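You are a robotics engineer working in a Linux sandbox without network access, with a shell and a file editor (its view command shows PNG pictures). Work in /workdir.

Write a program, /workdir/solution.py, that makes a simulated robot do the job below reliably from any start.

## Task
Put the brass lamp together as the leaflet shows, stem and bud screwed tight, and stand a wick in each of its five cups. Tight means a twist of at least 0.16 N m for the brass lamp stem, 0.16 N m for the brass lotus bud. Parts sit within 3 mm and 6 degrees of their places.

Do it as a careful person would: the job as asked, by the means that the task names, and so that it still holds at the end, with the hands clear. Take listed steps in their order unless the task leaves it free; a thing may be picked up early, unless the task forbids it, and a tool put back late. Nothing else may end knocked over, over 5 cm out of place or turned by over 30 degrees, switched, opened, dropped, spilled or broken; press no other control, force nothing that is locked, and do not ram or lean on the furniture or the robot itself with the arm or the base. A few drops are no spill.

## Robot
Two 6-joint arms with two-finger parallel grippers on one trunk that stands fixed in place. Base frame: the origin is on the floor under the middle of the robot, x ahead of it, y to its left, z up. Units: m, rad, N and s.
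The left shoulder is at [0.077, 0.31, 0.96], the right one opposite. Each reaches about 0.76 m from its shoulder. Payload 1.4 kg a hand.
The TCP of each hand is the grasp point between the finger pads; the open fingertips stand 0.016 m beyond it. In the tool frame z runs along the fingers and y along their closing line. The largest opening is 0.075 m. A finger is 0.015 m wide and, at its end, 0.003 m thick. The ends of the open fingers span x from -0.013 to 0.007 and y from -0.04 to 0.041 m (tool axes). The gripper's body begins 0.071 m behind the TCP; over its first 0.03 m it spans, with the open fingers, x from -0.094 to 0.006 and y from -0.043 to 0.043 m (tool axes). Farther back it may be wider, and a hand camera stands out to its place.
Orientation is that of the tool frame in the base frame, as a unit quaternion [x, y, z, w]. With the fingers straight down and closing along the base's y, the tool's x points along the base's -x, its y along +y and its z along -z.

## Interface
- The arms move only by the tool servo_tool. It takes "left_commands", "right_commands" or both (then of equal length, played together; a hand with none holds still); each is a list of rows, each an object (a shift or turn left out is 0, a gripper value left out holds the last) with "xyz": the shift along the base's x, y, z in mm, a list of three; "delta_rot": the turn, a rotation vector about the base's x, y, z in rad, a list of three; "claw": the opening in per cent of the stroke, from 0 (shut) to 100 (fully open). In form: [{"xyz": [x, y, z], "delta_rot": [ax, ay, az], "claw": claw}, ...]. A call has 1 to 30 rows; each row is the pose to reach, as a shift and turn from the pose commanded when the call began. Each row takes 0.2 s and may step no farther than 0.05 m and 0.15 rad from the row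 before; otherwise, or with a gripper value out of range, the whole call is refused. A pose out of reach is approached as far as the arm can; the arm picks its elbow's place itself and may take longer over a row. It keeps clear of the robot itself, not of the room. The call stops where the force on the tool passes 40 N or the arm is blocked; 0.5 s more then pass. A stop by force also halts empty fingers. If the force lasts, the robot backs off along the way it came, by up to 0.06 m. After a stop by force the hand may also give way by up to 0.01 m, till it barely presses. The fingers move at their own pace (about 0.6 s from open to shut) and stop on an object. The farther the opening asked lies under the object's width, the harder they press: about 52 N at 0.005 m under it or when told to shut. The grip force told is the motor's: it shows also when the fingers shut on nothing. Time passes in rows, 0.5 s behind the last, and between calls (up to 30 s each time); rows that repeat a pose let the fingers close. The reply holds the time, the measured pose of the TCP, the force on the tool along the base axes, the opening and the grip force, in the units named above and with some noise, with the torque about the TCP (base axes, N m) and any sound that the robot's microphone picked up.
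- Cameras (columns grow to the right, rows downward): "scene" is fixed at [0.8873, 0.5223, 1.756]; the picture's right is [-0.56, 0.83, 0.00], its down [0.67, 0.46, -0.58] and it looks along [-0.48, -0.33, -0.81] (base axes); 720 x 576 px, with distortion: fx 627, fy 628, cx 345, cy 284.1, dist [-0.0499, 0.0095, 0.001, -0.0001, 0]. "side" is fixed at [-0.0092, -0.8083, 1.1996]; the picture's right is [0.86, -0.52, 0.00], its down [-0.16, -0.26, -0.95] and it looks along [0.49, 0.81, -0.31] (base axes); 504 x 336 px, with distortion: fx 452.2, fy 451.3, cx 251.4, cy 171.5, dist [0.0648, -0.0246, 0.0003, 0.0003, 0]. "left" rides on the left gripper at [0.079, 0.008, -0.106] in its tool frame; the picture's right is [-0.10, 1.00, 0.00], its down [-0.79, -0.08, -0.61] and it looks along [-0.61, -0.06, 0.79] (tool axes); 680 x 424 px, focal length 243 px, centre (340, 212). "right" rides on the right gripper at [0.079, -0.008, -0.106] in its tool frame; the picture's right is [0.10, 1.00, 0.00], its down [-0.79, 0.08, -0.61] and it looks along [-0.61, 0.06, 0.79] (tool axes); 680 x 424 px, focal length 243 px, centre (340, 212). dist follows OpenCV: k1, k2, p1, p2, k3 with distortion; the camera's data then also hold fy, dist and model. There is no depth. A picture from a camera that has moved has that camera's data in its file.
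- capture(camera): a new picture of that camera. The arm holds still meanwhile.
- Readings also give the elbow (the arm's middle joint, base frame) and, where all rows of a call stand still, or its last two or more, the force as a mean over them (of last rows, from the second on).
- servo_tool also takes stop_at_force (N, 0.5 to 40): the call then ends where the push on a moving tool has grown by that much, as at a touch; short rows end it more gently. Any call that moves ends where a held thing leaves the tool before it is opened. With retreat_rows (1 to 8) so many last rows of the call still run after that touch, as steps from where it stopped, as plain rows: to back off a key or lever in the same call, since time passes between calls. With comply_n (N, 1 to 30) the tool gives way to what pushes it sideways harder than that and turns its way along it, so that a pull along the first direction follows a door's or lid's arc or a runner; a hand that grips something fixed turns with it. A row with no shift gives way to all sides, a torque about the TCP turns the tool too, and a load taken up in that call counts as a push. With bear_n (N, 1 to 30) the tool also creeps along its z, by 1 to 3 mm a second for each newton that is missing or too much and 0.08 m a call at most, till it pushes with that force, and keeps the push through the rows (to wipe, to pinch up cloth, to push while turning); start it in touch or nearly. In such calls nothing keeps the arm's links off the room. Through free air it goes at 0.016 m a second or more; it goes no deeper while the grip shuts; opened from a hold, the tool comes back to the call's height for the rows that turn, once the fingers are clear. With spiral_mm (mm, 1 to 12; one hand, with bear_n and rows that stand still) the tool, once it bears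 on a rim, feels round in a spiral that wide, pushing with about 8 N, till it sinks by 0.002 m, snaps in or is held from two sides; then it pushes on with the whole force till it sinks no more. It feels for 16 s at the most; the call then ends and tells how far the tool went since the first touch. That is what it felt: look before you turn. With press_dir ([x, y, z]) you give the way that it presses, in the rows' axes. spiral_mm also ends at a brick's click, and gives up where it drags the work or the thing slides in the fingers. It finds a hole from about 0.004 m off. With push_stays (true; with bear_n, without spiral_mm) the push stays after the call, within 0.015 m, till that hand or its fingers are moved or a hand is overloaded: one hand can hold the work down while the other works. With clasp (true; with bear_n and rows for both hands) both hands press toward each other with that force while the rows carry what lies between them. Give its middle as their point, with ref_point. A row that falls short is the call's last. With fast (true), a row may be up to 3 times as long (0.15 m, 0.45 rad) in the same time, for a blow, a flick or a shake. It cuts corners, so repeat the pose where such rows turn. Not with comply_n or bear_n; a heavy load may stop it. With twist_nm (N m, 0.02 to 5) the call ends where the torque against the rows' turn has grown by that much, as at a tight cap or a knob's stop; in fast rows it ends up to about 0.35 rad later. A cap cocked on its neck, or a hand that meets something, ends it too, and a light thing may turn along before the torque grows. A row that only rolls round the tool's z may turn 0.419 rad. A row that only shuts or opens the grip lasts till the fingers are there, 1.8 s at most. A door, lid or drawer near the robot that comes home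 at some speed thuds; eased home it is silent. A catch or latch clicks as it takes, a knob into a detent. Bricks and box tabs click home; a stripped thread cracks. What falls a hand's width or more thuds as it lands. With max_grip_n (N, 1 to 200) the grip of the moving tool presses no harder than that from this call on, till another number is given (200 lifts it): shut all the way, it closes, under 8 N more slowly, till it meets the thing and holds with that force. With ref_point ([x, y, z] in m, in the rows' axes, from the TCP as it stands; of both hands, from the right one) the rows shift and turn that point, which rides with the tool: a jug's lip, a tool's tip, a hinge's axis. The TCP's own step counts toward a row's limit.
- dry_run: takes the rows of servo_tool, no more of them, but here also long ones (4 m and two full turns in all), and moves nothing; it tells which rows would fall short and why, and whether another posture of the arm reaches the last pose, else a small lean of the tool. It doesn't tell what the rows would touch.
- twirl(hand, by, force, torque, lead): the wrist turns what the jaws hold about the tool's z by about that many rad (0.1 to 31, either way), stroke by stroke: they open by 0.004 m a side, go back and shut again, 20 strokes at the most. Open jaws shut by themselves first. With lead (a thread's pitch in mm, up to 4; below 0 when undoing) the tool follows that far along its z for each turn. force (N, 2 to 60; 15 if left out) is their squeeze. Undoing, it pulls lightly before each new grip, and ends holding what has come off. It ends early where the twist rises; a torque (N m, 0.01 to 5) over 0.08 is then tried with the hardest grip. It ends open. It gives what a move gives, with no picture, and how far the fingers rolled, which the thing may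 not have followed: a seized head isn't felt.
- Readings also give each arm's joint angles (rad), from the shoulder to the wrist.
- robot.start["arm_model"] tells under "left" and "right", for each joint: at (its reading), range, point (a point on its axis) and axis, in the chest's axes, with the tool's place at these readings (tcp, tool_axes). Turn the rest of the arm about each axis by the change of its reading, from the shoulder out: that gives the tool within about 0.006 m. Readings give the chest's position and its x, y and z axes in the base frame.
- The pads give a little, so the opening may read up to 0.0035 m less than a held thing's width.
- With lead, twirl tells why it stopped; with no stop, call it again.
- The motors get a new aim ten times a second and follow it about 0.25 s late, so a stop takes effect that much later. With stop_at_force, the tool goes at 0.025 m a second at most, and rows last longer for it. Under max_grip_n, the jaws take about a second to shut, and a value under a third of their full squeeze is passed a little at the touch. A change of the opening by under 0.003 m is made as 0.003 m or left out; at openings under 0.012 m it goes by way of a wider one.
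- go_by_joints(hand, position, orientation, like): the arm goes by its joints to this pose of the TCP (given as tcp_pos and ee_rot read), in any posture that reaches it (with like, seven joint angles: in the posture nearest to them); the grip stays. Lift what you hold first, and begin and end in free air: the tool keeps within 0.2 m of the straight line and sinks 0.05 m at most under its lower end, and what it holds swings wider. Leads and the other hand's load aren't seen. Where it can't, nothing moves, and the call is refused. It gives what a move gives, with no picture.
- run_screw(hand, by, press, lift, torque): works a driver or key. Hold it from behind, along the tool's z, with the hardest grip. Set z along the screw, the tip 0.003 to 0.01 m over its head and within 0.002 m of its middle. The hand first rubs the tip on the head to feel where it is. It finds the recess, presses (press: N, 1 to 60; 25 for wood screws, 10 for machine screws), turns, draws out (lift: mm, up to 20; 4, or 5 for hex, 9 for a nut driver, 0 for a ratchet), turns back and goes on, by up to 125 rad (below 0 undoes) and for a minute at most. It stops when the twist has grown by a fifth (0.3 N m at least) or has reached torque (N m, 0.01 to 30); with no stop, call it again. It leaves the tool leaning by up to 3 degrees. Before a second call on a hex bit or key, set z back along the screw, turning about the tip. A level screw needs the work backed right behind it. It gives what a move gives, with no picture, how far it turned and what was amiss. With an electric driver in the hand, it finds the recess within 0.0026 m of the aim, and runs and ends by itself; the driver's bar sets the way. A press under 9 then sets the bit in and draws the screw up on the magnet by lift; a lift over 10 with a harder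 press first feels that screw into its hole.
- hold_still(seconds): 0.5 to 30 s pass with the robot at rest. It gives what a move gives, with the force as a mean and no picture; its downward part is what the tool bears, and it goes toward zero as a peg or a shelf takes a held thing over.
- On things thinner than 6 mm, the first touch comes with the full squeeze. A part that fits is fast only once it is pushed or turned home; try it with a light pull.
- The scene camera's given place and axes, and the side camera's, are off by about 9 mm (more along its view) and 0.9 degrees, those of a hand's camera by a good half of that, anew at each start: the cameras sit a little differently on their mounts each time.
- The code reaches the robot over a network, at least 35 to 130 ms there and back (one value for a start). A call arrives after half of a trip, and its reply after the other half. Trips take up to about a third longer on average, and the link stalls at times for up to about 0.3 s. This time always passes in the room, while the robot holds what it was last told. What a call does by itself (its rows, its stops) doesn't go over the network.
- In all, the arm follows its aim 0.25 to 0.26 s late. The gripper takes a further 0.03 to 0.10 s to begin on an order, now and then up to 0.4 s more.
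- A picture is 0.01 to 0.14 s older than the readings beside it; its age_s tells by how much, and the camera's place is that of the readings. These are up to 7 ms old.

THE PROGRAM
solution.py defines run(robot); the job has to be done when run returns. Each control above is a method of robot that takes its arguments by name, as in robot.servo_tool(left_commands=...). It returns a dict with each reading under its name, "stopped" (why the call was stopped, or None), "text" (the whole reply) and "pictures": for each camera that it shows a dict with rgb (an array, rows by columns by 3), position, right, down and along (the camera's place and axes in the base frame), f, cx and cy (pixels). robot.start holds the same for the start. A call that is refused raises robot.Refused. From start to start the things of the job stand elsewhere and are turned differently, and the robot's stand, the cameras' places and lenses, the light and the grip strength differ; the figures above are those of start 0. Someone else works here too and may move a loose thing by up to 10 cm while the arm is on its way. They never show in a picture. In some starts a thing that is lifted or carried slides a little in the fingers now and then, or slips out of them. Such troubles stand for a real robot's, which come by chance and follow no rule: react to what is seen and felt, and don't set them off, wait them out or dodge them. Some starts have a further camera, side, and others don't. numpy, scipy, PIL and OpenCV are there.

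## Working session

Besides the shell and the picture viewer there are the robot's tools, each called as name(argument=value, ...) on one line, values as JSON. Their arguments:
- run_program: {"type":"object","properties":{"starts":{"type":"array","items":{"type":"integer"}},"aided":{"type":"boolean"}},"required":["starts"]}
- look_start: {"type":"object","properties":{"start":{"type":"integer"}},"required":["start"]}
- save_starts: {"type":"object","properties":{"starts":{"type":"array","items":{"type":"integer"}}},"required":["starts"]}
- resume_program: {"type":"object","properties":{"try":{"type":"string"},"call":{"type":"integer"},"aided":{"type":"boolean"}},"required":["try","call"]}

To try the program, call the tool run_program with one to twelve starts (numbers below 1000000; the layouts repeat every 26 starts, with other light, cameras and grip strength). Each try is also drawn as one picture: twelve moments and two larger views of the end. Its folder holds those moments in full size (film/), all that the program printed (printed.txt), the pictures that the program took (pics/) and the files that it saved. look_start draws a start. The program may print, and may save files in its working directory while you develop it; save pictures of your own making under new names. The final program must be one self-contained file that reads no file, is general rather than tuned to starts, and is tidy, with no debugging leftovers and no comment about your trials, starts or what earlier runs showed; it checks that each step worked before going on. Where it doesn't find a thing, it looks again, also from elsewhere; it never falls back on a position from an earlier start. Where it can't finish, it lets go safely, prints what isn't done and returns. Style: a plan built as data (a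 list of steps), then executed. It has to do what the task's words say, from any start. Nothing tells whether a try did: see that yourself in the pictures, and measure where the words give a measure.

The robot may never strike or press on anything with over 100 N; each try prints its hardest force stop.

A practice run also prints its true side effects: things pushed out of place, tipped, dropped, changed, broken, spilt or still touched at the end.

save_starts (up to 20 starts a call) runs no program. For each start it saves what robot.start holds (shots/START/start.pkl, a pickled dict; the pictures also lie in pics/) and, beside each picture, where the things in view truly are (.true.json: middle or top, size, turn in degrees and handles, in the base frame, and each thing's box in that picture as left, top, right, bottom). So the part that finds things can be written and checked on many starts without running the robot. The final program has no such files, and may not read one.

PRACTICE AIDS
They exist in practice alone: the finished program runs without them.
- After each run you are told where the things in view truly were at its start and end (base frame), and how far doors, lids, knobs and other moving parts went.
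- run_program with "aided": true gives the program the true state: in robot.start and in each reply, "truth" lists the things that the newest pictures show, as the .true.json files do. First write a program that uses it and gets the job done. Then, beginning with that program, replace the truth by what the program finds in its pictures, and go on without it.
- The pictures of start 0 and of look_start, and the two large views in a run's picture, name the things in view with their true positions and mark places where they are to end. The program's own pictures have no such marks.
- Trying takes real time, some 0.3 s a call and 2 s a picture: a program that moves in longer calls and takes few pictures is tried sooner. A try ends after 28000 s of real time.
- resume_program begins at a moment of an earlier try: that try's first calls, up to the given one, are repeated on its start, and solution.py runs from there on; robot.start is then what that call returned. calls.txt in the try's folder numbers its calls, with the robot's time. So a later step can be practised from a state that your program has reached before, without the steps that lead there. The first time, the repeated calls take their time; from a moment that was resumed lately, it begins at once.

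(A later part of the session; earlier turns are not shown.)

```bash
cd /workdir/dev; cat src/30_calibration.py src/40_shapes.py
```

```text
# ---------------------------------------------------------------- calibration

OFFSET_DOUBT = np.r_[[0.4 * DEG] * 3, [2.5 * DEG] * 3]
STAND_DOUBT = np.r_[12 * MM, 4 * MM, 2 * MM, 0.15 * DEG, 0.15 * DEG, 0.01 * DEG]
MOUNT_DOUBT = np.r_[[4.5 * MM] * 3, [0.35 * DEG] * 3]
CELL, CORNER, CELLS = 1.5 * MM, np.array([0.2, -0.7, TABLE]), (800, 330)  # the map of the counter


def find_fingers(arm, views):
    """Place the hand's camera by the outline of its fingers; gives the weights of that place."""
    image = smooth(np.mean([view.rgb for view in views], (0, 3)), 0.7)
    edges = [(edge, finger) for edge in FINGER_EDGES for finger in (-1, 1)] + [(CARRIAGE_EDGE, arm.side)]
    line = lambda shifted: np.concatenate([on_finger(np.linspace(*edge[:2], 12) + shifted(*np.array(edge)), finger, views[0].width)
                                           for edge, finger in edges])
    points, ahead, outside = line(lambda a, b, out: 0), line(lambda a, b, out: unit(b - a)), line(lambda a, b, out: out)

    def project(places, mount):
        local = transform(inverse(mount), places) @ views[0].lens.T
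        return local[..., :2] / local[..., 2:]

    nominal = arm.mount
    normals = unit(project(ahead, nominal) - project(points, nominal))[:, ::-1] * (1, -1)
    normals *= np.sign(((project(outside, nominal) - project(points, nominal)) * normals).sum(1))[:, None]
    shifts = np.mgrid[-18:19:1.5, -12:13, -18:19:1.5].reshape(3, -1).T * MM
    trials = project(points - shifts[:, None], nominal)
    rise = sample(image, trials + 2.5 * normals) - sample(image, trials - 2.5 * normals)
    arm.mount = shift(*shifts[np.clip(rise, -30, 30).sum(1).argmax()]) @ nominal
    for reach in (5, 3, 2, 2):
        pixels, steps = project(points, arm.mount), np.arange(-reach, reach + 0.1, 0.5)
        across = pixels[:, None] + steps[:, None] * normals[:, None]
        place, height = peaks(sample(image, across + 0.7 * normals[:, None]) - sample(image, across - 0.7 * normals[:, None]))
        miss = place / 2 - reach
        slope = np.array([((project(points, nudged(arm.mount, 1e-5 * e)) - pixels) * normals).sum(1) / 1e-5 for e in np.eye(6)])
        weighted = slope * (height > 6) / (1 + (2 * miss / reach) ** 2) / 0.4 ** 2
        weights = weighted @ slope.T + np.diag(MOUNT_DOUBT ** -2)
        pull = weighted @ miss - twist_between(nominal, arm.mount) / MOUNT_DOUBT ** 2
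        arm.mount = nudged(arm.mount, np.linalg.solve(weights, pull))
    return weights


def rays_through(view, pixels):
    return unit(np.c_[pixels, np.ones(len(pixels))] @ np.linalg.inv(view.lens).T)


def match_features(views):
    """Rows of two view numbers, a ray in each view toward the same feature, and their doubt."""
    detector, features, rows = cv2.SIFT_create(2000, contrastThreshold=0.02), [], []
    for view in views:
        grey = np.uint8(smooth(view.rgb.mean(2), 0.5))
        keys, words = detector.detectAndCompute(grey, cv2.erode(view.clear, np.ones((9, 9))))
        features.append((rays_through(view, np.array([key.pt for key in keys]) - 0.25),
                         np.sqrt(words / words.sum(1, keepdims=True)), np.array([key.size for key in keys])))
    for (i, (rays, words, sizes)), (j, (other_rays, other_words, other_sizes)) in combinations(enumerate(features), 2):
        gaps = 1 - words @ other_words.T
        best, (least, second) = gaps.argmin(1), np.partition(gaps, 1, 1)[:, :2].T
        for k in np.flatnonzero((gaps.argmin(0)[best] == np.arange(len(best))) & (least < 0.5 * second)):
            rows.append([i, j, *rays[k], *other_rays[best[k]], 0.7e-3 + 0.115e-3 * (sizes[k] + other_sizes[best[k]])])
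    return np.reshape(rows, (-1, 9))


def spread_out(view, half):
    """The counter's grain as seen from above, where a patch of it is in view, and its blur."""
    ground = np.array([[0, CELL, CORNER[0]], [CELL, 0, CORNER[1]], [0, 0, CORNER[2]], [0, 0, 1]])
    halved = view.matrix @ ground @ [[0.5, 0, -0.25], [0, 0.5, -0.25], [0, 0, 1]]

    def from_above(image):
        fine = cv2.warpPerspective(np.float32(image), halved, np.multiply(CELLS, 2), flags=cv2.INTER_LINEAR | cv2.WARP_INVERSE_MAP)
        return cv2.resize(fine, CELLS, interpolation=cv2.INTER_AREA)

    bright, yellow = from_above(view.colour[..., BRIGHT]), from_above(view.colour[..., YELLOW])
    rays = CORNER - view.eye + CELL * grid((0, 0, 0), (CELLS[1] - 1, CELLS[0] - 1, 0), 1)[:, :, 0]
    blur = np.float32(rays @ view.camera[:3, 2] * norm(rays) / -rays[..., 2] / view.lens[0, 0])
    bare = (from_above(view.clear) > 0.9) & (0 < blur) & (blur < 3.2 * MM) & (smooth(yellow, 1) < 0.17) & (bright > 0.25)
    bare = cv2.erode(np.uint8(bare), np.ones((7, 7)))
    average = lambda sigma: smooth(bright * bare, sigma) / (smooth(bare, sigma) + 1e-6)
    grain = np.clip(average(1) - average(4), -0.06, 0.06) * bare
    return grain, cv2.blur(np.float32(bare), (2 * half + 1,) * 2) > 0.97, blur, view.matrix @ ground


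def match_counter(views, reach, half=13, step=14):
    """Rows as from match_features, for patches of the bare counter."""
    maps, rows = [spread_out(view, half) for view in views], []
    for (i, (grain, bare, blur, warp)), (j, (other, other_bare, other_blur, other_warp)) in combinations(enumerate(maps), 2):
        wide, chosen = half + reach, np.zeros_like(bare)
        chosen[wide + 5 * i % step:-wide:step, wide + 5 * j % step:-wide:step] = True
        for row, col in np.argwhere(chosen & bare & other_bare):
            cut = lambda image, size: image[row - size:row + size + 1, col - size:col + size + 1]
            scores = cv2.matchTemplate(cut(other, wide), cut(grain, half), cv2.TM_CCOEFF_NORMED)
            _, top, _, (x, y) = cv2.minMaxLoc(scores)
            if top < 0.6 or not 0 < min(x, y) <= max(x, y) < 2 * reach:
                continue
            near = scores[y - 1:y + 2, x - 1:x + 2]
            skew = (near[0, 2] + near[2, 0] - near[0, 0] - near[2, 2]) / 4
            bend = np.array([[3 * top - near[1].sum(), skew], [skew, 3 * top - near[:, 1].sum()]])
            if np.linalg.eigvalsh(bend)[0] > 0.015:
                found = np.linalg.solve(2 * bend, [near[1, 2] - near[1, 0], near[2, 1] - near[0, 1]]) + (col + x - reach, row + y - reach)
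                rows.append([i, j, *np.linalg.solve(views[i].lens, warp @ (col, row, 1)),
                             *np.linalg.solve(views[j].lens, other_warp @ (*found, 1)),
                             0.1 * MM + 0.15 * np.hypot(blur[row, col], other_blur[row, col])])
    return np.reshape(rows, (-1, 9))


def feature_misses(eyes, rays):
    """The angle by which two rays fail to meet."""
    across = np.cross((eyes[:, 1] - eyes[:, 0])[:, None], rays)
    return (across[:, 0] * rays[:, 1]).sum(1, keepdims=True) / np.sqrt((across ** 2).sum((1, 2)))[:, None]


def counter_misses(eyes, rays):
    """How far apart two rays strike the counter."""
    spots = eyes + rays * (TABLE - eyes[..., 2:]) / rays[..., 2:]
    return (spots[:, 0] - spots[:, 1])[:, :2]


def calibrate(arms, views):
    """Find the joints' offsets, the arms' stands and the cameras' mounts that make the views agree."""
    priors = linalg.block_diag(*[linalg.block_diag(np.diag(np.r_[OFFSET_DOUBT, STAND_DOUBT] ** -2),
                                                   find_fingers(arm, [view for view in views if view.arm is arm])) for arm in arms],
                               np.eye(6 * len(views)) / (0.05 * DEG) ** 2)
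    before = [copy(arm) for arm in arms]

    def adjust(evidence, tolerance):
        cameras = np.array([view.camera for view in views])
        moves = np.zeros((len(views), 6, len(priors) // 6, 6))  # how each camera moves with each six of the unknowns
        for i, view in enumerate(views):
            first = 3 * arms.index(view.arm)
            moves[i, :, first] = moves[i, :, 6 + i] = view.arm.jacobian(view.joints, view.eye)
            moves[i, :, first + 1] = np.eye(6)
            moves[i, :3, first + 1, 3:] = np.cross(view.eye - view.arm.base, np.eye(3))
            moves[i, :, first + 2] = linalg.block_diag(view.tool[:3, :3], view.tool[:3, :3])
        moves = moves.reshape(-1, len(priors))
        state = [np.r_[arm.offset, twist_between(old.stand, arm.stand), twist_between(old.mount, arm.mount)] for arm, old in zip(arms, before)]
        weights, pull = priors, priors @ np.concatenate(state + [view.tweak for view in views])
        for misses, rows in evidence:
            pairs = rows[:, :2].astype(int)
            eyes = cameras[pairs, :3, 3]
            rays = np.einsum("nkij,nkj->nki", cameras[pairs, :3, :3], rows[:, 2:8].reshape(-1, 2, 3))
            miss = misses(eyes, rays) / rows[:, 8:]
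            slope = np.zeros(miss.shape + (6 * len(views),))
            for k, nudge in enumerate(1e-6 * np.eye(12).reshape(12, 2, 6)):
                moved = misses(eyes + nudge[:, :3], rays + np.cross(nudge[:, 3:], rays)) / rows[:, 8:]
                slope[np.arange(len(rows)), :, 6 * pairs[:, k // 6] + k % 6] = (moved - miss) / 1e-6
            trust = np.repeat(0.2 / (1 + (norm(miss) / tolerance) ** 2) ** 2, miss.shape[1])
            slope = slope.reshape(miss.size, len(moves)) @ moves
            weights, pull = weights + (slope.T * trust) @ slope, pull + slope.T @ (trust * miss.ravel())
        step = -np.linalg.solve(weights, pull).reshape(-1, 6)
        for k, arm in enumerate(arms):
            arm.offset, arm.stand, arm.mount = arm.offset + step[3 * k], nudged(arm.stand, step[3 * k + 1]), nudged(arm.mount, step[3 * k + 2])
        for view, tweak in zip(views, step[6:]):
            view.tweak = view.tweak + tweak
            view.update()
        note("adjust", tolerance, len(miss), (norm(miss) < 2).sum())

    for view in views:
        view.update()
    features = (feature_misses, match_features(views))
    for tolerance in np.geomspace(60, 2.5, 16):
        adjust([features], tolerance)
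    for reach, tolerances in ((8, (8, 6, 4, 3, 2.5)), (3, (2.5,) * 3)):
        patches = (counter_misses, match_counter(views, reach))
        for tolerance in tolerances:
            adjust([features, patches], tolerance)


# ---------------------------------------------------------------- the parts' shapes

class Lathe:
    """A round body, from its profile: (radius, height) in mm, from the bottom over the side to the top."""
    GRAIN, RIM = 0.5 * MM, 90 * MM

    def __init__(self, *profile):
        self.profile = np.array(profile, float) * MM
        section = np.vstack([self.profile, (self.profile * (-1, 1))[::-1]]) if self.profile[0, 0] == 0 else self.profile
        inside = np.zeros(np.int32((self.profile.max(0) + 2 * self.RIM) / self.GRAIN)[::-1], np.uint8)
        cv2.fillPoly(inside, [np.int32((section + self.RIM) / self.GRAIN * 8)], 1, cv2.LINE_8, 3)
        self.gaps = np.float32(self.GRAIN * (ndimage.distance_transform_edt(1 - inside) - ndimage.distance_transform_edt(inside)))
        runs = np.diff(self.profile, axis=0)
        self.lengths, self.normals = norm(runs), unit(runs)[:, ::-1] * (1, -1)

    def distance(self, points):
        x, y, z = np.moveaxis(points, -1, 0)
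        return sample(self.gaps, (np.stack([np.hypot(x, y), z], -1) + self.RIM) / self.GRAIN)

    @staticmethod
    def place(sections, angles):
        return np.c_[sections[:, 0] * np.cos(angles), sections[:, 0] * np.sin(angles), sections[:, 1]]

    def stations(self, spacing):
        """Points along the profile, with the normals there."""
        counts = np.maximum(np.round(self.lengths / spacing), 1).astype(int)
        runs = np.repeat(np.arange(len(counts)), counts)
        shares = np.concatenate([(np.arange(count) + 0.5) / count for count in counts])[:, None]
        return self.profile[runs] * (1 - shares) + self.profile[runs + 1] * shares, self.normals[runs]

    @staticmethod
    def round_about(radii, spacing):
        """Numbers of circles and angles on them, evenly spaced."""
        counts = np.ceil(2 * np.pi * radii / spacing).astype(int)
        return np.repeat(np.arange(len(radii)), counts), np.concatenate([np.arange(count) * 2 * np.pi / max(count, 1) for count in counts])

    def skin(self, spacing):
        sections, _ = self.stations(spacing)
        circles, angles = self.round_about(sections[:, 0], spacing)
        return self.place(sections[circles], angles)

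    def outline(self, eye, spacing):
        """Points where the surface turns away from the eye, and the surface's normals there."""
        x, y, height = eye
        away, bearing = np.hypot(x, y), np.arctan2(y, x)
        sections, normals = self.stations(spacing)
        cosines = (sections[:, 0] * normals[:, 0] - normals[:, 1] * (height - sections[:, 1])) / (normals[:, 0] * away + 1e-12)
        flank = (abs(cosines) < 1) & (normals[:, 0] > 0)
        swings = np.arccos(cosines[flank])
        circles, angles = self.round_about(self.profile[1:-1, 0], spacing)
        rims, below, above = self.profile[1:-1][circles], self.normals[:-1][circles], self.normals[1:][circles]
        sight = np.c_[away * np.cos(angles), np.full(len(angles), height)] - rims
        lower, upper = (sight * below).sum(1), (sight * above).sum(1)
        edge = (lower * upper < 0) & (below[:, 0] * above[:, 1] > below[:, 1] * above[:, 0])
        blend = unit(below * abs(upper)[:, None] + above * abs(lower)[:, None])
        angles = bearing + np.r_[swings, -swings, angles[edge]]
        return (self.place(np.r_[sections[flank], sections[flank], rims[edge]], angles),
                self.place(np.r_[normals[flank], normals[flank], blend[edge]], angles))


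class Shape:
    """A kind of part, made of round bodies at their poses.  Its frame lies in the middle of its underside."""

    def __init__(self, name, bodies, core, weight=0.0, width=0.0, holds=(), brass=True, count=1):
        self.name, self.weight, self.width, self.brass, self.count = name, weight, width * MM, brass, count
        self.bodies = bodies if isinstance(bodies, list) else [(bodies, np.eye(4))]
        self.core_radius, self.core = np.array(core) * MM  # its roundest feature, and how high that lies
        self.holds = np.array(holds) * MM  # where the pads may take it: height, how far the tips reach beyond, and opening
        self.skin = np.concatenate([transform(pose, body.skin(6 * MM)) for body, pose in self.bodies])
        self.height = max(pose[2, 3] + pose[2, 2] * body.profile[:, 1].max() for body, pose in self.bodies)
        self.radius, self.middle = norm(self.skin[:, :2]).max(), np.array([0, 0, self.height / 2])
        self.reach = norm(self.skin - self.middle).max()

    def distance(self, points):
        return np.min([body.distance((points - pose[:3, 3]) @ pose[:3, :3]) for body, pose in self.bodies], 0)

    def outline(self, eye, spacing):
        pieces = [(body.outline((eye - pose[:3, 3]) @ pose[:3, :3], spacing), pose) for body, pose in self.bodies]
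        return (np.concatenate([transform(pose, points) for (points, _), pose in pieces]),
                np.concatenate([normals @ pose[:3, :3].T for (_, normals), pose in pieces]))


CUPS = turn("z", np.arange(5) * 72 * DEG) @ shift(46 * MM)
FOOT = Shape("foot", Lathe((0, 0), (58, 0), (58, 6), (51, 7), (45, 9.5), (41.4, 19.4), (32, 24.7), (18.3, 30.8), (10.5, 33), (10, 37),
                           (15, 39), (14.5, 42), (3.6, 42), (3.6, 68), (0, 68)), core=(55, 8), weight=11.0, width=7.5, holds=[(58, 10, 18)])
DISH = Shape("dish", Lathe((5, 0), (45.3, 0), (53.4, 5.7), (59.9, 9.6), (59.3, 11.3), (52, 7.5), (44, 3), (13, 3), (12.2, 14), (5, 14), (5, 0)),
             core=(56, 10), weight=1.55, width=25, holds=[(9.5, 4.5, 35), (11.5, 4.5, 35), (11.5, 3, 35)])
STEM = Shape("stem", Lathe((0, 0), (12.8, 0), (12.7, 11.2), (8.2, 16.1), (8, 21.7), (11.6, 26.4), (13.1, 34.6), (13.4, 44.5), (10.3, 55.7),
                           (7.3, 71.3), (7.9, 76.4), (11, 79.2), (7.2, 82.2), (7.2, 86.8), (11.7, 96), (12, 99), (3.6, 99), (3.6, 127), (0, 127)),
             core=(14, 42), weight=2.8, width=26, holds=[(94, 14, 36), (40, 12, 36)])
HUB = Lathe((4.4, 0), (11.8, 0), (11.8, 16), (4.4, 16), (4.4, 0))
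CUP = Lathe((0, 0), (9.6, 0), (11.7, 3.5), (13.8, 9.4), (12, 9.4), (9, 2.5), (0, 2.5))
SPOKE = Lathe((0, 0), (3.3, 0), (3.3, 26), (0, 26))
RING = Shape("ring", [(HUB, np.eye(4))] + [(CUP, cup) for cup in CUPS]
             + [(SPOKE, cup @ shift(-11 * MM, 0, 1.9 * MM) @ turn("y", -90 * DEG)) for cup in CUPS],
             core=(13, 8), weight=1.05, width=24, holds=[(11.5, 5, 34), (13.5, 4.5, 34)])
BUD = Shape("bud", Lathe((0, 0), (11.9, 0), (11.9, 4), (7.8, 8), (11.9, 13.3), (13.6, 18.5), (13.8, 27), (10.5, 35.6), (4.8, 44.4), (0, 53.2)),
            core=(14, 22), weight=1.0, width=27,
            holds=[(23, 10, 37), (23, 6, 37), (23, 3, 37), (23, 1.5, 37), (7, 5, 35), (5, 4, 30)])
WICK = Shape("wick", Lathe((0, 0), (5.9, 0), (7.2, 3.2), (7.3, 9), (6.9, 13.6), (3.3, 20.6), (1.7, 25.5), (0.8, 31), (0, 31)),
             core=(7.7, 9), width=14.5, brass=False, count=len(CUPS),
             holds=[(11.5, 5, 24), (12, 3, 24), (13, 1.5, 24), (17, 1.2, 24), (14, 3, 20)])
PATCH = Shape("place", Lathe((0, 0), (80, 0), (80, 15), (0, 15)), core=(80, 0))  # as much of the counter as is searched at one look


@dataclass(eq=False)
class Part:
    shape: Shape
    pose: np.ndarray
    match: float = 0.0  # the share of its outline that the last pictures bore out
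    slips: np.ndarray = None  # how far each of them saw it shifted
    tries: int = 0
    shunned: tuple = ()  # tool poses that have been tried on it

    @property
    def middle(self):
        return transform(self.pose, self.shape.middle)

    @property
    def reach(self):
        return self.shape.reach

    @property
    def brass(self):
        return self.shape.brass

    @property
    def skin(self):
        return transform(self.pose, self.shape.skin)

    @property
    def tilt(self):
        return np.arccos(np.clip(self.pose[2, 2], -1, 1))

    def distance(self, points):
        return self.shape.distance(transform(inverse(self.pose), points))

    def overlaps(self, other):
        depth = lambda a, b: -a.distance(np.r_[b.skin, [transform(b.pose, b.shape.core * UP)]]).min()
        return max(depth(self, other), depth(other, self)) > 4.5 * MM

    def moved(self, by):
        return Part(self.shape, by @ self.pose, self.match)


STANDING = np.r_[10 * MM, 10 * MM, 1.5 * MM, 0.004, 0.004, 0.2]  # doubts about a part's place and turn
ANYHOW = np.r_[10 * MM, 10 * MM, 10 * MM, 0.4, 0.4, 0.4]


def visible_outline(part, view, others=()):
    """The outline's points in the view, their pixels, the outward direction there, and how well each should show."""
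    eye = transform(inverse(part.pose), view.eye)
    away = norm(eye - part.shape.middle)
    points, normals = part.shape.outline(eye, max(1.5 * MM, 3 * away / view.lens[0, 0], part.shape.radius / 16))
    points, normals = transform(part.pose, points), normals @ part.pose[:3, :3].T
    pixels, outward = view.project(points), unit(normals @ view.camera[:3, :2])
    steps = np.r_[np.geomspace(2 * MM, max(away - 0.04, 0.05), 40), -np.geomspace(2 * MM, 0.2, 20)]
    sight = (points + 0.8 * MM * normals)[:, None] + unit(view.eye - points)[:, None] * steps[:, None]
    worth = 1.0 * (view.shows(pixels + 2 * outward) & view.shows(pixels - 2 * outward) & (sight[:, 0, 2] > TABLE + 0.5 * MM))
    for thing in (part, *others, *(held for held in view.load if held.shape is not part.shape)):
        if norm(np.cross(thing.middle - view.eye, unit(part.middle - view.eye))) < thing.reach + part.reach:
            seen = worth > 0
            met = thing.distance(sight[seen]) < np.maximum(0.05 * abs(steps) - 1.5 * MM, 0)
            alike = met[:, 40:].any(1) & (thing.brass == part.brass)
            worth[seen] = np.minimum(worth[seen], np.where(met[:, :40].any(1), 0, np.where(alike, 0.2, 1)))
    seen = worth > 0
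    return points[seen], pixels[seen], outward[seen], worth[seen], worth.sum() / max(len(seen), 1)


def find_edges(view, pixels, outward, reach, brass):
    """How far along the outward direction the picture's edge lies, and how plain it is."""
    steps = np.arange(-reach - 1, reach + 1.1, 0.5)
    across = sample(view.tones, pixels[:, None] + steps[:, None] * outward[:, None])
    change = (across[:, :-2] - across[:, 2:]) / (across[..., :1].mean(1, keepdims=True) + 0.3)
    if brass:
        strength = np.hypot(0.3 * change[..., BRIGHT], np.maximum(change[..., YELLOW] + 0.5 * change[..., RED], 0))
    else:
        strength = norm(change * (1, 2, 2))
    place, height = peaks(strength * (1 - 0.5 * (steps[1:-1] / (reach + 0.5)) ** 2))
    return steps[1] + place / 2, height


def fit_outline(part, views, doubt, others=(), reaches=(5, 3, 2, 2)):
    """Move the part, within the doubt about its middle and its turn, till its outline lies on the views' edges.

    The doubt is given by six spreads along the base's axes, or by six rows that are spreads in any direction.
    Each view may see the part shifted a little, the more so the less it is like the last one.
    """
    centred = shift(*part.shape.middle)
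    spreads = np.diag(doubt) if doubt.ndim == 1 else doubt
    start, prior, slips = part.pose @ centred, np.linalg.inv(spreads.T @ spreads), np.zeros((len(views), 3))
    for reach in reaches:
        weights, pull, hits, count, fits = prior, -prior @ twist_between(start, part.pose @ centred), 0, 0, []
        for view, slip in zip(views, slips):
            points, pixels, outward, worth, _ = visible_outline(part.moved(shift(*slip)), view, others)
            if len(points) < 6:
                continue
            miss, plain = find_edges(view, pixels, outward, reach, part.shape.brass)
            push = np.array([((view.project(points + 1e-5 * e) - pixels) * outward).sum(1) / 1e-5 for e in np.eye(3)]).T
            slope = np.c_[push, np.cross(points - slip - part.middle, push)]
            weighted = slope.T * worth * np.minimum(plain / 0.04, 1) ** 2 / (1 + (2.5 * miss / reach) ** 2) ** 2 / 0.5 ** 2
            own, own_pull, leeway = weighted @ slope, weighted @ (miss + push @ slip), view.leeway(views[-1])
            give = np.linalg.inv(own[:3, :3] + np.eye(3) / leeway ** 2)
            weights, pull = weights + own - own[:, :3] @ give @ own[:3], pull + own_pull - own[:, :3] @ give @ own_pull[:3]
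            fits.append((slip, give @ own_pull[:3], give @ own[:3], 2 * leeway))
            hits, count = hits + worth @ (np.minimum(plain / 0.04, 1) * np.clip(2 - abs(miss) / 0.7, 0, 1)), count + worth.sum()
        step = np.linalg.solve(weights, pull)
        for slip, wanted, follows, most in fits:
            slip[:] = unit(wanted - follows @ step) * min(norm(wanted - follows @ step), most)
        part.pose, part.match, part.slips = nudged(part.pose @ centred, step) @ inverse(centred), hits / (count + 4), slips
```

```bash
cd /workdir/dev; cat src/50_scene.py src/60_planning.py
```

```text
# ---------------------------------------------------------------- finding things

BOARD_SIZE = np.array([0.23, 0.31])
PEG = np.array([0.07, -0.115, 0.0])  # on the board, where the stem is kept
TRUNK = np.array([(-9, -9, 0), (0.168, 9, 0.925)])


def box_distance(points, low, high):
    beyond = np.array([np.maximum(low[k] - points[..., k], points[..., k] - high[k]) for k in range(3)], np.float32)
    return np.sqrt((np.maximum(beyond, 0) ** 2).sum(0)) + np.minimum(beyond.max(0), 0)


def parts_distance(points, parts):
    gaps = np.ones(points.shape[:-1])
    for part in parts:
        near = box_distance(points, part.middle, part.middle) < part.reach + 0.06
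        gaps[near] = np.minimum(gaps[near], part.distance(points[near]))
    return gaps


def floor_plan(views, height, step, contrast):
    """Places at this height, and one contrast of the colour that the views mostly show there (nan: not seen)."""
    places = grid((0.12, -0.55, height), (0.85, 0.4, height), step)[:, :, 0]
    layers = []
    for view in views:
        pixels = view.project(places)
        seen = view.shows(pixels) & (unit(view.eye - places)[..., 2] > 0.45)
        layers.append(np.where(seen, sample(view.colour[..., contrast], pixels), np.nan))
    layers = np.sort(layers, 0)
    return places, np.take_along_axis(layers, np.isfinite(layers).sum(0, keepdims=True) // 3, 0)[0]


def find_board(views, step=2 * MM):
    """The pose of the wooden parts board, by its yellow against the counter."""
    places, yellow = floor_plan(views, BOARD, step, YELLOW)
    yellow = np.clip(np.nan_to_num(yellow, nan=0.12), 0.08, 0.26)
    around, best = grid((-0.21, -0.21, 0), (0.21, 0.21, 0), step)[:, :, 0], (-np.inf, None)
    for yaw in np.arange(-20, 20.1, 0.5) * DEG:
        edge = (abs(transform(turn("z", -yaw), around))[..., :2] - BOARD_SIZE / 2).max(-1)
        band = -np.clip(edge / step, -1, 1) * np.exp(-(edge / (8 * MM)) ** 2)
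        _, top, _, (col, row) = cv2.minMaxLoc(cv2.filter2D(yellow, -1, np.float32(band - abs(band) * band.sum() / abs(band).sum())))
        if top > best[0]:
            best = top, shift(*places[row, col]) @ turn("z", yaw)
    return best[1]


def find_mat(views, board):
    """A pose on the floor under the front edge of the dark mat, behind the middle of the board."""
    places, bright = floor_plan(views, TABLE, 2 * MM, BRIGHT)
    near = np.isfinite(bright) & (abs(places - board[:3, 3] - (0.13, 0, 0)) < (0.05, 0.3, 1)).all(-1)
    places, bright = places[near], bright[near]
    bright = np.sign(bright - np.percentile(bright, (10, 80)).mean())
    poses = (shift(*board[:2, 3]) @ turn("z", np.arange(-6, 6.1, 0.25) * DEG)[:, None] @ shift(np.arange(105, 160) * MM)).reshape(-1, 4, 4)
    return min(poses, key=lambda pose: bright @ ((places - pose[:3, 3]) @ pose[:3, 0] > 0))


def round_spots(shape, views, places):
    """How well the views show, at each place, a round thing of the size and colour of the shape's core."""
    total, count = np.zeros(len(places)), np.zeros(len(places))
    for view in views:
        local = transform(inverse(view.camera), places)
        scale = 2 * view.lens[0, 0] / np.maximum(norm(local) + local[:, 2], 1e-3)
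        levels = np.round(2 * np.log2(scale * shape.core_radius / SPOT)).astype(int)
        seen = view.shows(view.project(places)) & (levels >= -1)
        for level in np.unique(levels[seen]):
            chosen = seen & (levels == level)
            total[chosen] += sample(view.roundness(level, shape.brass), view.on_sphere(local[chosen], level))
        count += seen
    return total / (count + 1.5)


def guesses(shape, core, ground):
    """Poses to try for a part whose core is at this place, each with whether it stands on the ground."""
    yaws = np.arange(0, 72, 12) * DEG if shape is RING else [0.0]
    for yaw in yaws:
        if abs(core[2] - shape.core - ground) < max(6 * MM, shape.core):
            yield shift(*core[:2], ground) @ turn("z", yaw), True
    tilts = ((40, 6), (92, 20 if shape is STEM else 10)) if shape.height > shape.radius * 2 else ((0, 1), (18, 5))
    for tilt, count in tilts:
        for heading in np.arange(count) * 2 * np.pi / count:
            for yaw in yaws[::2]:
                yield shift(*core) @ turn("z", heading) @ turn("y", tilt * DEG) @ turn("z", yaw - heading) @ shift(z=-shape.core), False


def best_views(part, views, others, count):
    """The views that show most of the part, the best one last."""
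    worth = [visible_outline(part, view, others)[3].sum() / norm(view.eye - part.middle) for view in views]
    return [views[i] for i in np.argsort(worth)[-count:] if worth[i] > 0]


def best_fit(trials, views, screens, reaches=(11, 8, 6, 4, 3, 2, 2)):
    """Fit each (part, doubt) and give the best part; a later one has to be clearly better."""
    best = None
    for part, doubt in trials:
        fit_outline(part, views, doubt, screens, reaches)
        if best is None or part.match > best.match + 0.04:
            best = part
    return best


def right_way_round(part, views, screens):
    """A lying part looks much the same turned a little or end for end; gives the one that fits best."""
    if part.tilt < 45 * DEG or not 0.4 < part.match < 0.85:
        return part
    yaws, tilts = np.transpose([(0, 72), (0, 110), (15, 92), (-15, 92), (180, 85), (180, 105)]) * DEG
    core = shift(*transform(part.pose, part.shape.core * UP)) @ turn("z", np.arctan2(part.pose[1, 2], part.pose[0, 2]))
    poses = core @ turn("z", yaws) @ turn("y", tilts) @ shift(z=-part.shape.core)
    return best_fit([(Part(part.shape, pose), ANYHOW) for pose in (part.pose, *poses)], views, screens)


def search(shape, views, places, scene, wanted):
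    """Parts of this shape whose cores lie among the places, the best matches first."""
    scores, found = round_spots(shape, views, places), []
    if shape is RING:
        hubs, cups = np.argsort(scores)[-1500:], transform(turn("z", np.arange(0, 72, 4) * DEG), CUPS[:, :3, 3])
        around = round_spots(shape, views, (places[hubs, None, None] + cups).reshape(-1, 3))
        scores[hubs] += 2 * around.reshape(len(hubs), -1, 5).mean(2).max(1)
    for _ in range(2 * wanted + 7):
        core, score = places[scores.argmax()], scores.max()
        if score < 0.1 or sum(part.match > 0.78 for part in found) >= wanted:
            break
        scores[norm(places - core) < max(12 * MM, shape.core_radius / 3)] = 0
        others = scene.screens() + found
        near = best_views(Part(shape, shift(*core) @ shift(z=-shape.core)), views, others, 7)
        trials = [(Part(shape, pose), STANDING if stands else ANYHOW) for pose, stands in guesses(shape, core, scene.ground(core))]
        for part, doubt in trials:
            fit_outline(part, near[-5:], doubt, reaches=(10, 6, 4) if shape.radius > 0.03 else (6, 4))
        trials = sorted(trials, key=lambda trial: -trial[0].match - 0.1 * (trial[1] is STANDING))[:4]
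        for part, doubt in trials:
            fit_outline(part, near, doubt, others)
        part = max(trials, key=lambda trial: trial[0].match + 0.05 * (trial[1] is STANDING))[0]
        part = right_way_round(part, near[-4:], others)
        note("spot", shape.name, core, "%.2f" % score, "%.2f" % part.match, "%.0f" % (part.tilt / DEG), "%.2f" % colour_share(part, near, others))
        if part.match > max(0.55, 0 if shape.brass else 0.85 - score) and colour_share(part, near, others) > 0.6 and scene.holds(part):
            found = [other for other in found if other.match > part.match or not other.overlaps(part)]
            if not any(other.overlaps(part) for other in found):
                found.append(part)
                scores[part.distance(places) < 3 * MM] = 0
    return sorted(found, key=lambda part: -part.match)[:wanted]


def colour_share(part, views, screens):
    """How much of the part shows in its proper colour, where nothing hides it."""
    shares = [[0.0]]
    for view in views:
        points = part.skin[::len(part.skin) // 150 + 1]
        sights = points[:, None] + (view.eye - points)[:, None] * np.geomspace(0.03, 0.7, 12)[:, None]
        pixels = view.project(points[parts_distance(sights, screens).min(1) > 0])
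        shares.append(sample(view.likeness(part.brass), pixels)[view.shows(pixels)])
    return np.concatenate(shares).mean()


def brassy_places(shape, pose, views, reach=0.13, count=8):
    """Poses round the given one where the views show brass all over the shape."""
    offsets = grid((-reach, -reach, 0), (reach, reach, 0), 5 * MM).reshape(-1, 3)
    skins = transform(pose, shape.skin[::8]) + offsets[:, None]
    shown = [(view.shows(pixels), sample(view.likeness(True), pixels)) for view in views for pixels in [view.project(skins)]]
    scores = sum((seen * brass).sum(1) for seen, brass in shown) / (sum(seen.sum(1) for seen, _ in shown) + 0.1 * skins.shape[1])
    for _ in range(count):
        best = offsets[scores.argmax()]
        scores[norm(offsets - best) < 12 * MM] = 0
        yield shift(*best) @ pose


class Board:
    """The wooden parts board; its frame lies in the middle of its top."""
    reach, brass = norm(BOARD_SIZE) / 2, None

    def __init__(self, pose):
        self.pose, self.middle = pose, pose[:3, 3]

    def distance(self, points):
        return box_distance(transform(inverse(self.pose), points), np.r_[-BOARD_SIZE / 2, -0.1], np.r_[BOARD_SIZE / 2, 0])


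class Scene:
    """Where the parts lie, and what else stands in the way."""

    def __init__(self, board, mat):
        self.board, self.mat, self.parts = Board(board), mat, []
        self.fixtures = {"counter": np.array([(-9, -9, 0), (9, 9, TABLE)]),  # boxes in the mat's frame
                         "mat": np.array([(0, -9, 0), (9, 9, MAT)]),
                         "figures": np.array([(0.037, -9, 0), (9, 9, 0.93)]),
                         "display": np.array([(0.141, -9, 0), (9, 9, 1.4)]),
                         "sponge": np.array([(-0.239, -9, 0), (9, -0.42, 0.785)]),
                         "leaflet": np.array([(-0.264, 0.42, 0), (9, 9, 1.02)])}

    def mind_leaflet(self, foot):
        """The leaflet stands beyond the board and the foot."""
        self.fixtures["leaflet"][0, 1] = max(0.375, transform(inverse(self.mat), foot.middle)[1] + 0.09)

    def over_counter(self, points):
        """How far the points are behind the counter's front edge."""
        return transform(inverse(self.mat), points)[..., 0] + 0.274

    def ground(self, point):
        on_board = self.board.distance(np.r_[point[:2], TABLE]) < 0
        return BOARD if on_board else TABLE if transform(inverse(self.mat), point)[0] < 0 else MAT

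    def distance(self, points, parts):
        """How far the points are from the fixtures and from these parts; exact only nearby."""
        local = transform(inverse(self.mat), points)
        return np.min([self.board.distance(points), parts_distance(points, parts), box_distance(points, *TRUNK)]
                      + [box_distance(local, *box) for box in self.fixtures.values()], 0)

    def without(self, *parts):
        return [part for part in self.parts if part not in parts]

    def screens(self, *parts):
        """What may hide these parts."""
        return self.without(*parts) + [Board(shift(z=-2 * MM) @ self.board.pose)]

    def holds(self, part):
        """Whether a part could rest there: on something, and in nothing."""
        others = self.without(part)
        return (self.distance(part.skin - 5 * MM * UP, others).min() < 1.5 * MM and self.distance(part.skin, []).min() > -7 * MM
                and not any(part.overlaps(other) for other in others))

    def settled(self, part):
        """The part's pose, set exactly on the ground if it seems to rest there."""
        lowest = part.skin[part.skin[:, 2].argmin()]
        drop = lowest[2] - self.ground(lowest)
        return shift(z=-drop if abs(drop) < 4 * MM else 0) @ part.pose

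    def places_for(self, shape, centre, reach):
        """Where the core of such a part could be, on the counter or on another part, within reach of the centre."""
        step, above = max(2.5 * MM, shape.core_radius / 8), max(shape.core, shape.core_radius / 3) + 8 * MM
        low, high = centre[:2] - reach, centre[:2] + reach
        places = [grid((*low, TABLE + 4 * MM), (*high, BOARD + above), step)]
        places += [grid(np.r_[np.maximum(part.skin.min(0)[:2], low), max(BOARD + above, part.skin[:, 2].min())],
                        np.r_[np.minimum(part.skin.max(0)[:2], high), part.skin[:, 2].max() + above], step) for part in self.parts]
        places = np.concatenate([block.reshape(-1, 3) for block in places])
        gaps = self.distance(places, self.parts)
        return places[(gaps > min(shape.core, shape.core_radius) / 2) & (gaps < shape.core + 6 * MM)]


# ---------------------------------------------------------------- planning

def filled(corners, spacing):
    """Evenly spaced points in the hull of the corners, beginning with those."""
    kept = np.array(corners, float)
    for ends in combinations(corners, 2):
        for point in np.linspace(*ends, 40):
            if norm(kept - point).min() > spacing:
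                kept = np.r_[kept, [point]]
    return kept


HAND_SPHERES = np.array(  # centre and radius in mm, and the finger that each rides on
    [(x, finger * y, z, radius, finger) for finger in (1, -1)
     for body, spacing, radius in ((FINGER_TIP, 4.5, 0), (FINGER_ROOT, 12, 2)) for x, y, z in filled(body, spacing)]
    + [(*point, 7, 0) for point in filled(HOUSING, 27)] + [(20, 0, -115, 27, 0), (50, 0, -115, 27, 0)])
EYE = np.array([79, 0, -106]) * MM  # about where a hand's camera sits
LEANS, BEARINGS = np.arange(-135, 136, 15) * DEG, np.arange(0, 360, 10) * DEG
FINGER_ROOM = 10 * MM  # the jaws open by this much more than a part is wide
RUN_UP, LIFT = 50 * MM, 40 * MM  # the straight stretches of the empty and of the loaded hand
RELAY_COST = 4.0


def arm_spheres(arm, joints, opening, load=np.zeros((0, 3))):
    """Centres and radii of spheres that cover the hand, its camera, its load (tool-frame points) and the forearm."""
    frames = arm.frames(joints)
    camera = transform(arm.mount, grid((-10, -10, -10), (10, 10, -10), 20).reshape(-1, 3) * MM)
    tool, (elbow, wrist, hand) = frames[-1], (frames[k][..., None, :3, 3] for k in (2, 3, 4))
    spread = HAND_SPHERES[:, 4:] * (tool[..., :3, 1] * np.reshape(opening, (-1, 1)) / 2)[..., None, :]
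    centres = [transform(tool, HAND_SPHERES[:, :3] * MM) + spread, transform(tool, camera), transform(tool, load),
               hand, wrist + (elbow - wrist) * np.linspace(0, 1, 6)[:, None]]
    return np.concatenate(centres, -2), MM * np.r_[HAND_SPHERES[:, 3], [16] * 4, [0] * len(load), [45] * 7]


def grip_table(*rows):
    """Ways to hold a part: the tool's pose in the part's frame, how far the jaws open round it, and how poor the grip is."""
    return np.rec.array(list(rows), dtype=[("pose", float, (4, 4)), ("opening", float), ("cost", float)])


def grips_on(shape):
    rows = []
    for aside in (-4 * MM, 0, 4 * MM):
        pads = lambda beyond: FINGERS_DOWN @ shift(aside, 0, beyond - 16 * MM)
        for height, beyond, opening in shape.holds:
            cost = (2.7 * MM / beyond) ** 2 + ((height - shape.holds[0, 0]) / shape.height) ** 2 + 100 * abs(aside)
            for lean in LEANS:
                pose = shift(z=height) @ turn("y", -lean) @ pads(beyond)
                facing = unit(transform(pose, EYE) - shape.middle)[2]  # seen along its axis or from below, it is hard to make out
                unseen = 3 * max(facing, 0) ** 16 * (shape in (BUD, WICK)) + 8 * max(-facing - 0.5, 0)
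                rows.append((pose, opening, cost + unseen + 0.5 * (lean - 0.2) ** 2))
        if shape is BUD:  # end to end, where its sides can't be reached
            rows += [(shift(*shape.middle) @ turn("x", way * 90 * DEG) @ pads(4 * MM), shape.height + FINGER_ROOM, 3 + 300 * abs(aside))
                     for way in (1, -1)]
    palm = np.array([(-94, -43, -135), (7, 43, -62)]) * MM
    return grip_table(*(row for row in rows if box_distance(transform(inverse(row[0]), shape.skin), *palm).min() > 5 * MM))


def stances(arm, scene, part, grips, others, lift=LIFT):
    """Tool poses round the part, for each grip and bearing, and their costs (infinite where they won't do)."""
    poses = part.pose @ turn("z", BEARINGS) @ grips.pose[:, None]
    path = [poses] + [pose for share in (1, 0.4) for pose in (poses @ shift(z=-share * RUN_UP), shift(z=share * lift) @ poses)]
    joints, slack = arm.backward(np.array(path))
    slack = slack.min(0)
    able = (slack > 0.04) & (transform(poses, np.r_[[EYE], np.array(HOUSING) * MM])[..., 2].min(-1) > TABLE)
    wicks, rooms = [other for other in others if other.shape is WICK], np.ones((3, *able.shape))
    for stage in joints:
        centres, radii = arm_spheres(arm, stage[able], grips.opening[able.nonzero()[0]])
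        shut = arm_spheres(arm, stage[able], 0)[0]
        gaps = [scene.distance(centres + 2.5 * MM * UP, [part]) - MM,  # a fingertip may brush the ground
                parts_distance(centres, others), np.minimum(parts_distance(centres, wicks), parts_distance(shut, wicks))]
        rooms[:, able] = np.minimum(rooms[:, able], (gaps - radii).min(-1))
        able &= (rooms[0] > -2 * MM) & (rooms[1:] > 0).all(0)
    short = lambda value, enough: np.maximum(1 - value / enough, 0) ** 2
    costs = (6 * short(rooms[0], 4.2 * MM) + 8 * (rooms[0] < 0) + 2 * short(rooms[1], 12 * MM) + 12 * short(rooms[2], 9 * MM)
             + 1.5 * short(slack, 0.4) + 4 * short(slack, 0.15) + 0.15 * (joints[0, ..., 4:] ** 2).sum(-1))
    for pose in part.shunned:
        costs += 8 * np.exp(-2 * ((poses - pose) ** 2).sum((-2, -1)))
    return poses, np.where(able, costs, np.inf)


def best_stances(arm, scene, part, grips, others):
    batches = [stances(arm, scene, part, grips[k:k + 20], others) for k in range(0, len(grips), 20)]
    poses, costs = map(np.concatenate, zip(*batches))
    return poses[np.arange(len(grips)), costs.argmin(1)], costs.min(1)


@dataclass
class Route:
    """One carry: which arm takes the part at which tool pose, and where it puts it."""
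    cost: float
    arm: Arm = None
    opening: float = 0.0
    take: np.ndarray = None
    goal: np.ndarray = None
    give: np.ndarray = None


class Options:
    """The grips with which the arms can hold a part where it is, and the best tool pose for each."""

    def __init__(self, arms, scene, part, others):
        self.scene, self.shape, self.others, self.grips = scene, part.shape, others, grips_on(part.shape)
        reaches = self.grips.pose[:, 2, 3] + 12 * MM * self.grips.pose[:, 2, 2] - part.shape.core
        self.grips.cost += (part.shape.weight * reaches * np.sin(part.tilt) / 0.05) ** 2  # a heavy lying part would swing in the fingers
        self.choices = {arm: best_stances(arm, scene, part, self.grips, others) for arm in arms}

    def to(self, goal):
        best = Route(np.inf)
        for arm, (takes, costs) in self.choices.items():
            costs = costs + self.grips.cost
            for batch in np.array_split(np.argsort(costs), len(costs) // 20 + 1):
                if costs[batch[0]] < best.cost - 0.2:
                    gives, more = best_stances(arm, self.scene, Part(self.shape, goal), self.grips[batch], self.others)
                    k = (costs[batch] + more).argmin()
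                    route = Route(costs[batch[k]] + more[k], arm, self.grips.opening[batch[k]], takes[batch[k]], goal, gives[k])
                    best = min(best, route, key=lambda route: route.cost)
        return best


def resting_places(scene, part, others):
    """Poses in which the part could be put down for a while, on the board and clear of everything."""
    radius = max(part.shape.radius, part.reach if part.shape in (BUD, WICK) else 0)
    inset = BOARD_SIZE / 2 - min(radius, 0.03) - 10 * MM
    spots = transform(scene.board.pose, grid((*-inset, 0), (*inset, 0), 10 * MM).reshape(-1, 3))
    room = np.minimum(scene.distance(spots + 0.06 * UP, []) + 0.05, parts_distance(spots + 8 * MM * UP, others))
    room = np.minimum(room, norm(spots - transform(scene.board.pose, PEG))) - radius
    worth, poses = np.where(room > 6 * MM, 3 * np.minimum(room, 0.05) - norm(spots - (0.3, 0, BOARD)), -np.inf), []
    while np.isfinite(worth.max()) and len(poses) < 3:
        poses.append(shift(*spots[worth.argmax()]))
        worth[norm(spots - poses[-1][:3, 3]) < 0.07] = -np.inf
    if part.shape in (BUD, WICK) and poses:
        lying = shift(z=part.shape.radius) @ turn("z", np.arange(8) * 45 * DEG) @ turn("y", 90 * DEG) @ shift(z=-part.shape.core)
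        poses += list(poses[0] @ lying)
    return poses


def plan_route(arms, scene, part, goals):
    """The carry to one of the goals, or to a resting place from which another grip or the other arm does better."""
    others = scene.without(part)
    start = Options(arms, scene, part, others)
    routes = [start.to(goal) for goal in goals]
    if min(route.cost for route in routes) > RELAY_COST + 3:
        ends = [Options(arms, scene, Part(part.shape, goal), others) for goal in sorted(goals, key=lambda goal: goal[0, 3])[:2]]
        for pose in resting_places(scene, part, others):
            routes.append(start.to(pose))
            if np.isfinite(routes[-1].cost):
                routes[-1].cost += min(end.to(pose).cost for end in ends) + RELAY_COST
    return min(routes, key=lambda route: route.cost)


def plan_strokes(arms, scene, part):
    """The arm, the tool's first pose and the angle of a long clockwise stroke about the part's axis."""
    grips = grips_on(part.shape)
    grips = grips[grips.pose[:, 2, 2] < -0.7]  # a leaning hand drags the lamp about
    others, best = scene.without(part), (np.inf,)
    for arm in arms:
        poses, costs = stances(arm, scene, part, grips, others, lift=0.0)
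        for length in range(4, 19):
            runs = (np.arange(len(BEARINGS))[:, None] - np.arange(length + 1)) % len(BEARINGS)
            totals = costs[:, runs].max(2) + (2 * grips.cost + 12 * grips.pose[:, 2, 2])[:, None] + 40 / length
            grip, first = np.unravel_index(totals.argmin(), totals.shape)
            if totals[grip, first] < best[0]:
                best = totals[grip, first], arm, poses[grip, first], length * BEARINGS[1]
    if len(best) == 1:
        raise Trouble(f"there is no way to turn the {part.shape.name}")
    return best[1:]


def plan_giving(arm, scene, goals, drop=4 * MM):
    """The best of the goals for the part as it sits in the hand: its number, the tool's pose there, and how much higher that holds it."""
    grips, best = grip_table((inverse(arm.held.pose), arm.width + FINGER_ROOM, 0.0)), (np.inf,)
    for k, goal in enumerate(goals):
        for rise in np.arange(0, drop + 1e-6, MM):  # the fingers may need it let go a little higher
            poses, costs = best_stances(arm, scene, Part(arm.held.shape, shift(z=rise) @ goal), grips, scene.parts)
            if costs[0] + rise / (1.5 * MM) < best[0]:
                best = costs[0] + rise / (1.5 * MM), k, poses[0], rise
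    if len(best) == 1:
        raise Trouble(f"the {arm.held.shape.name} can't be put down in this grip")
    return best[1:]
```

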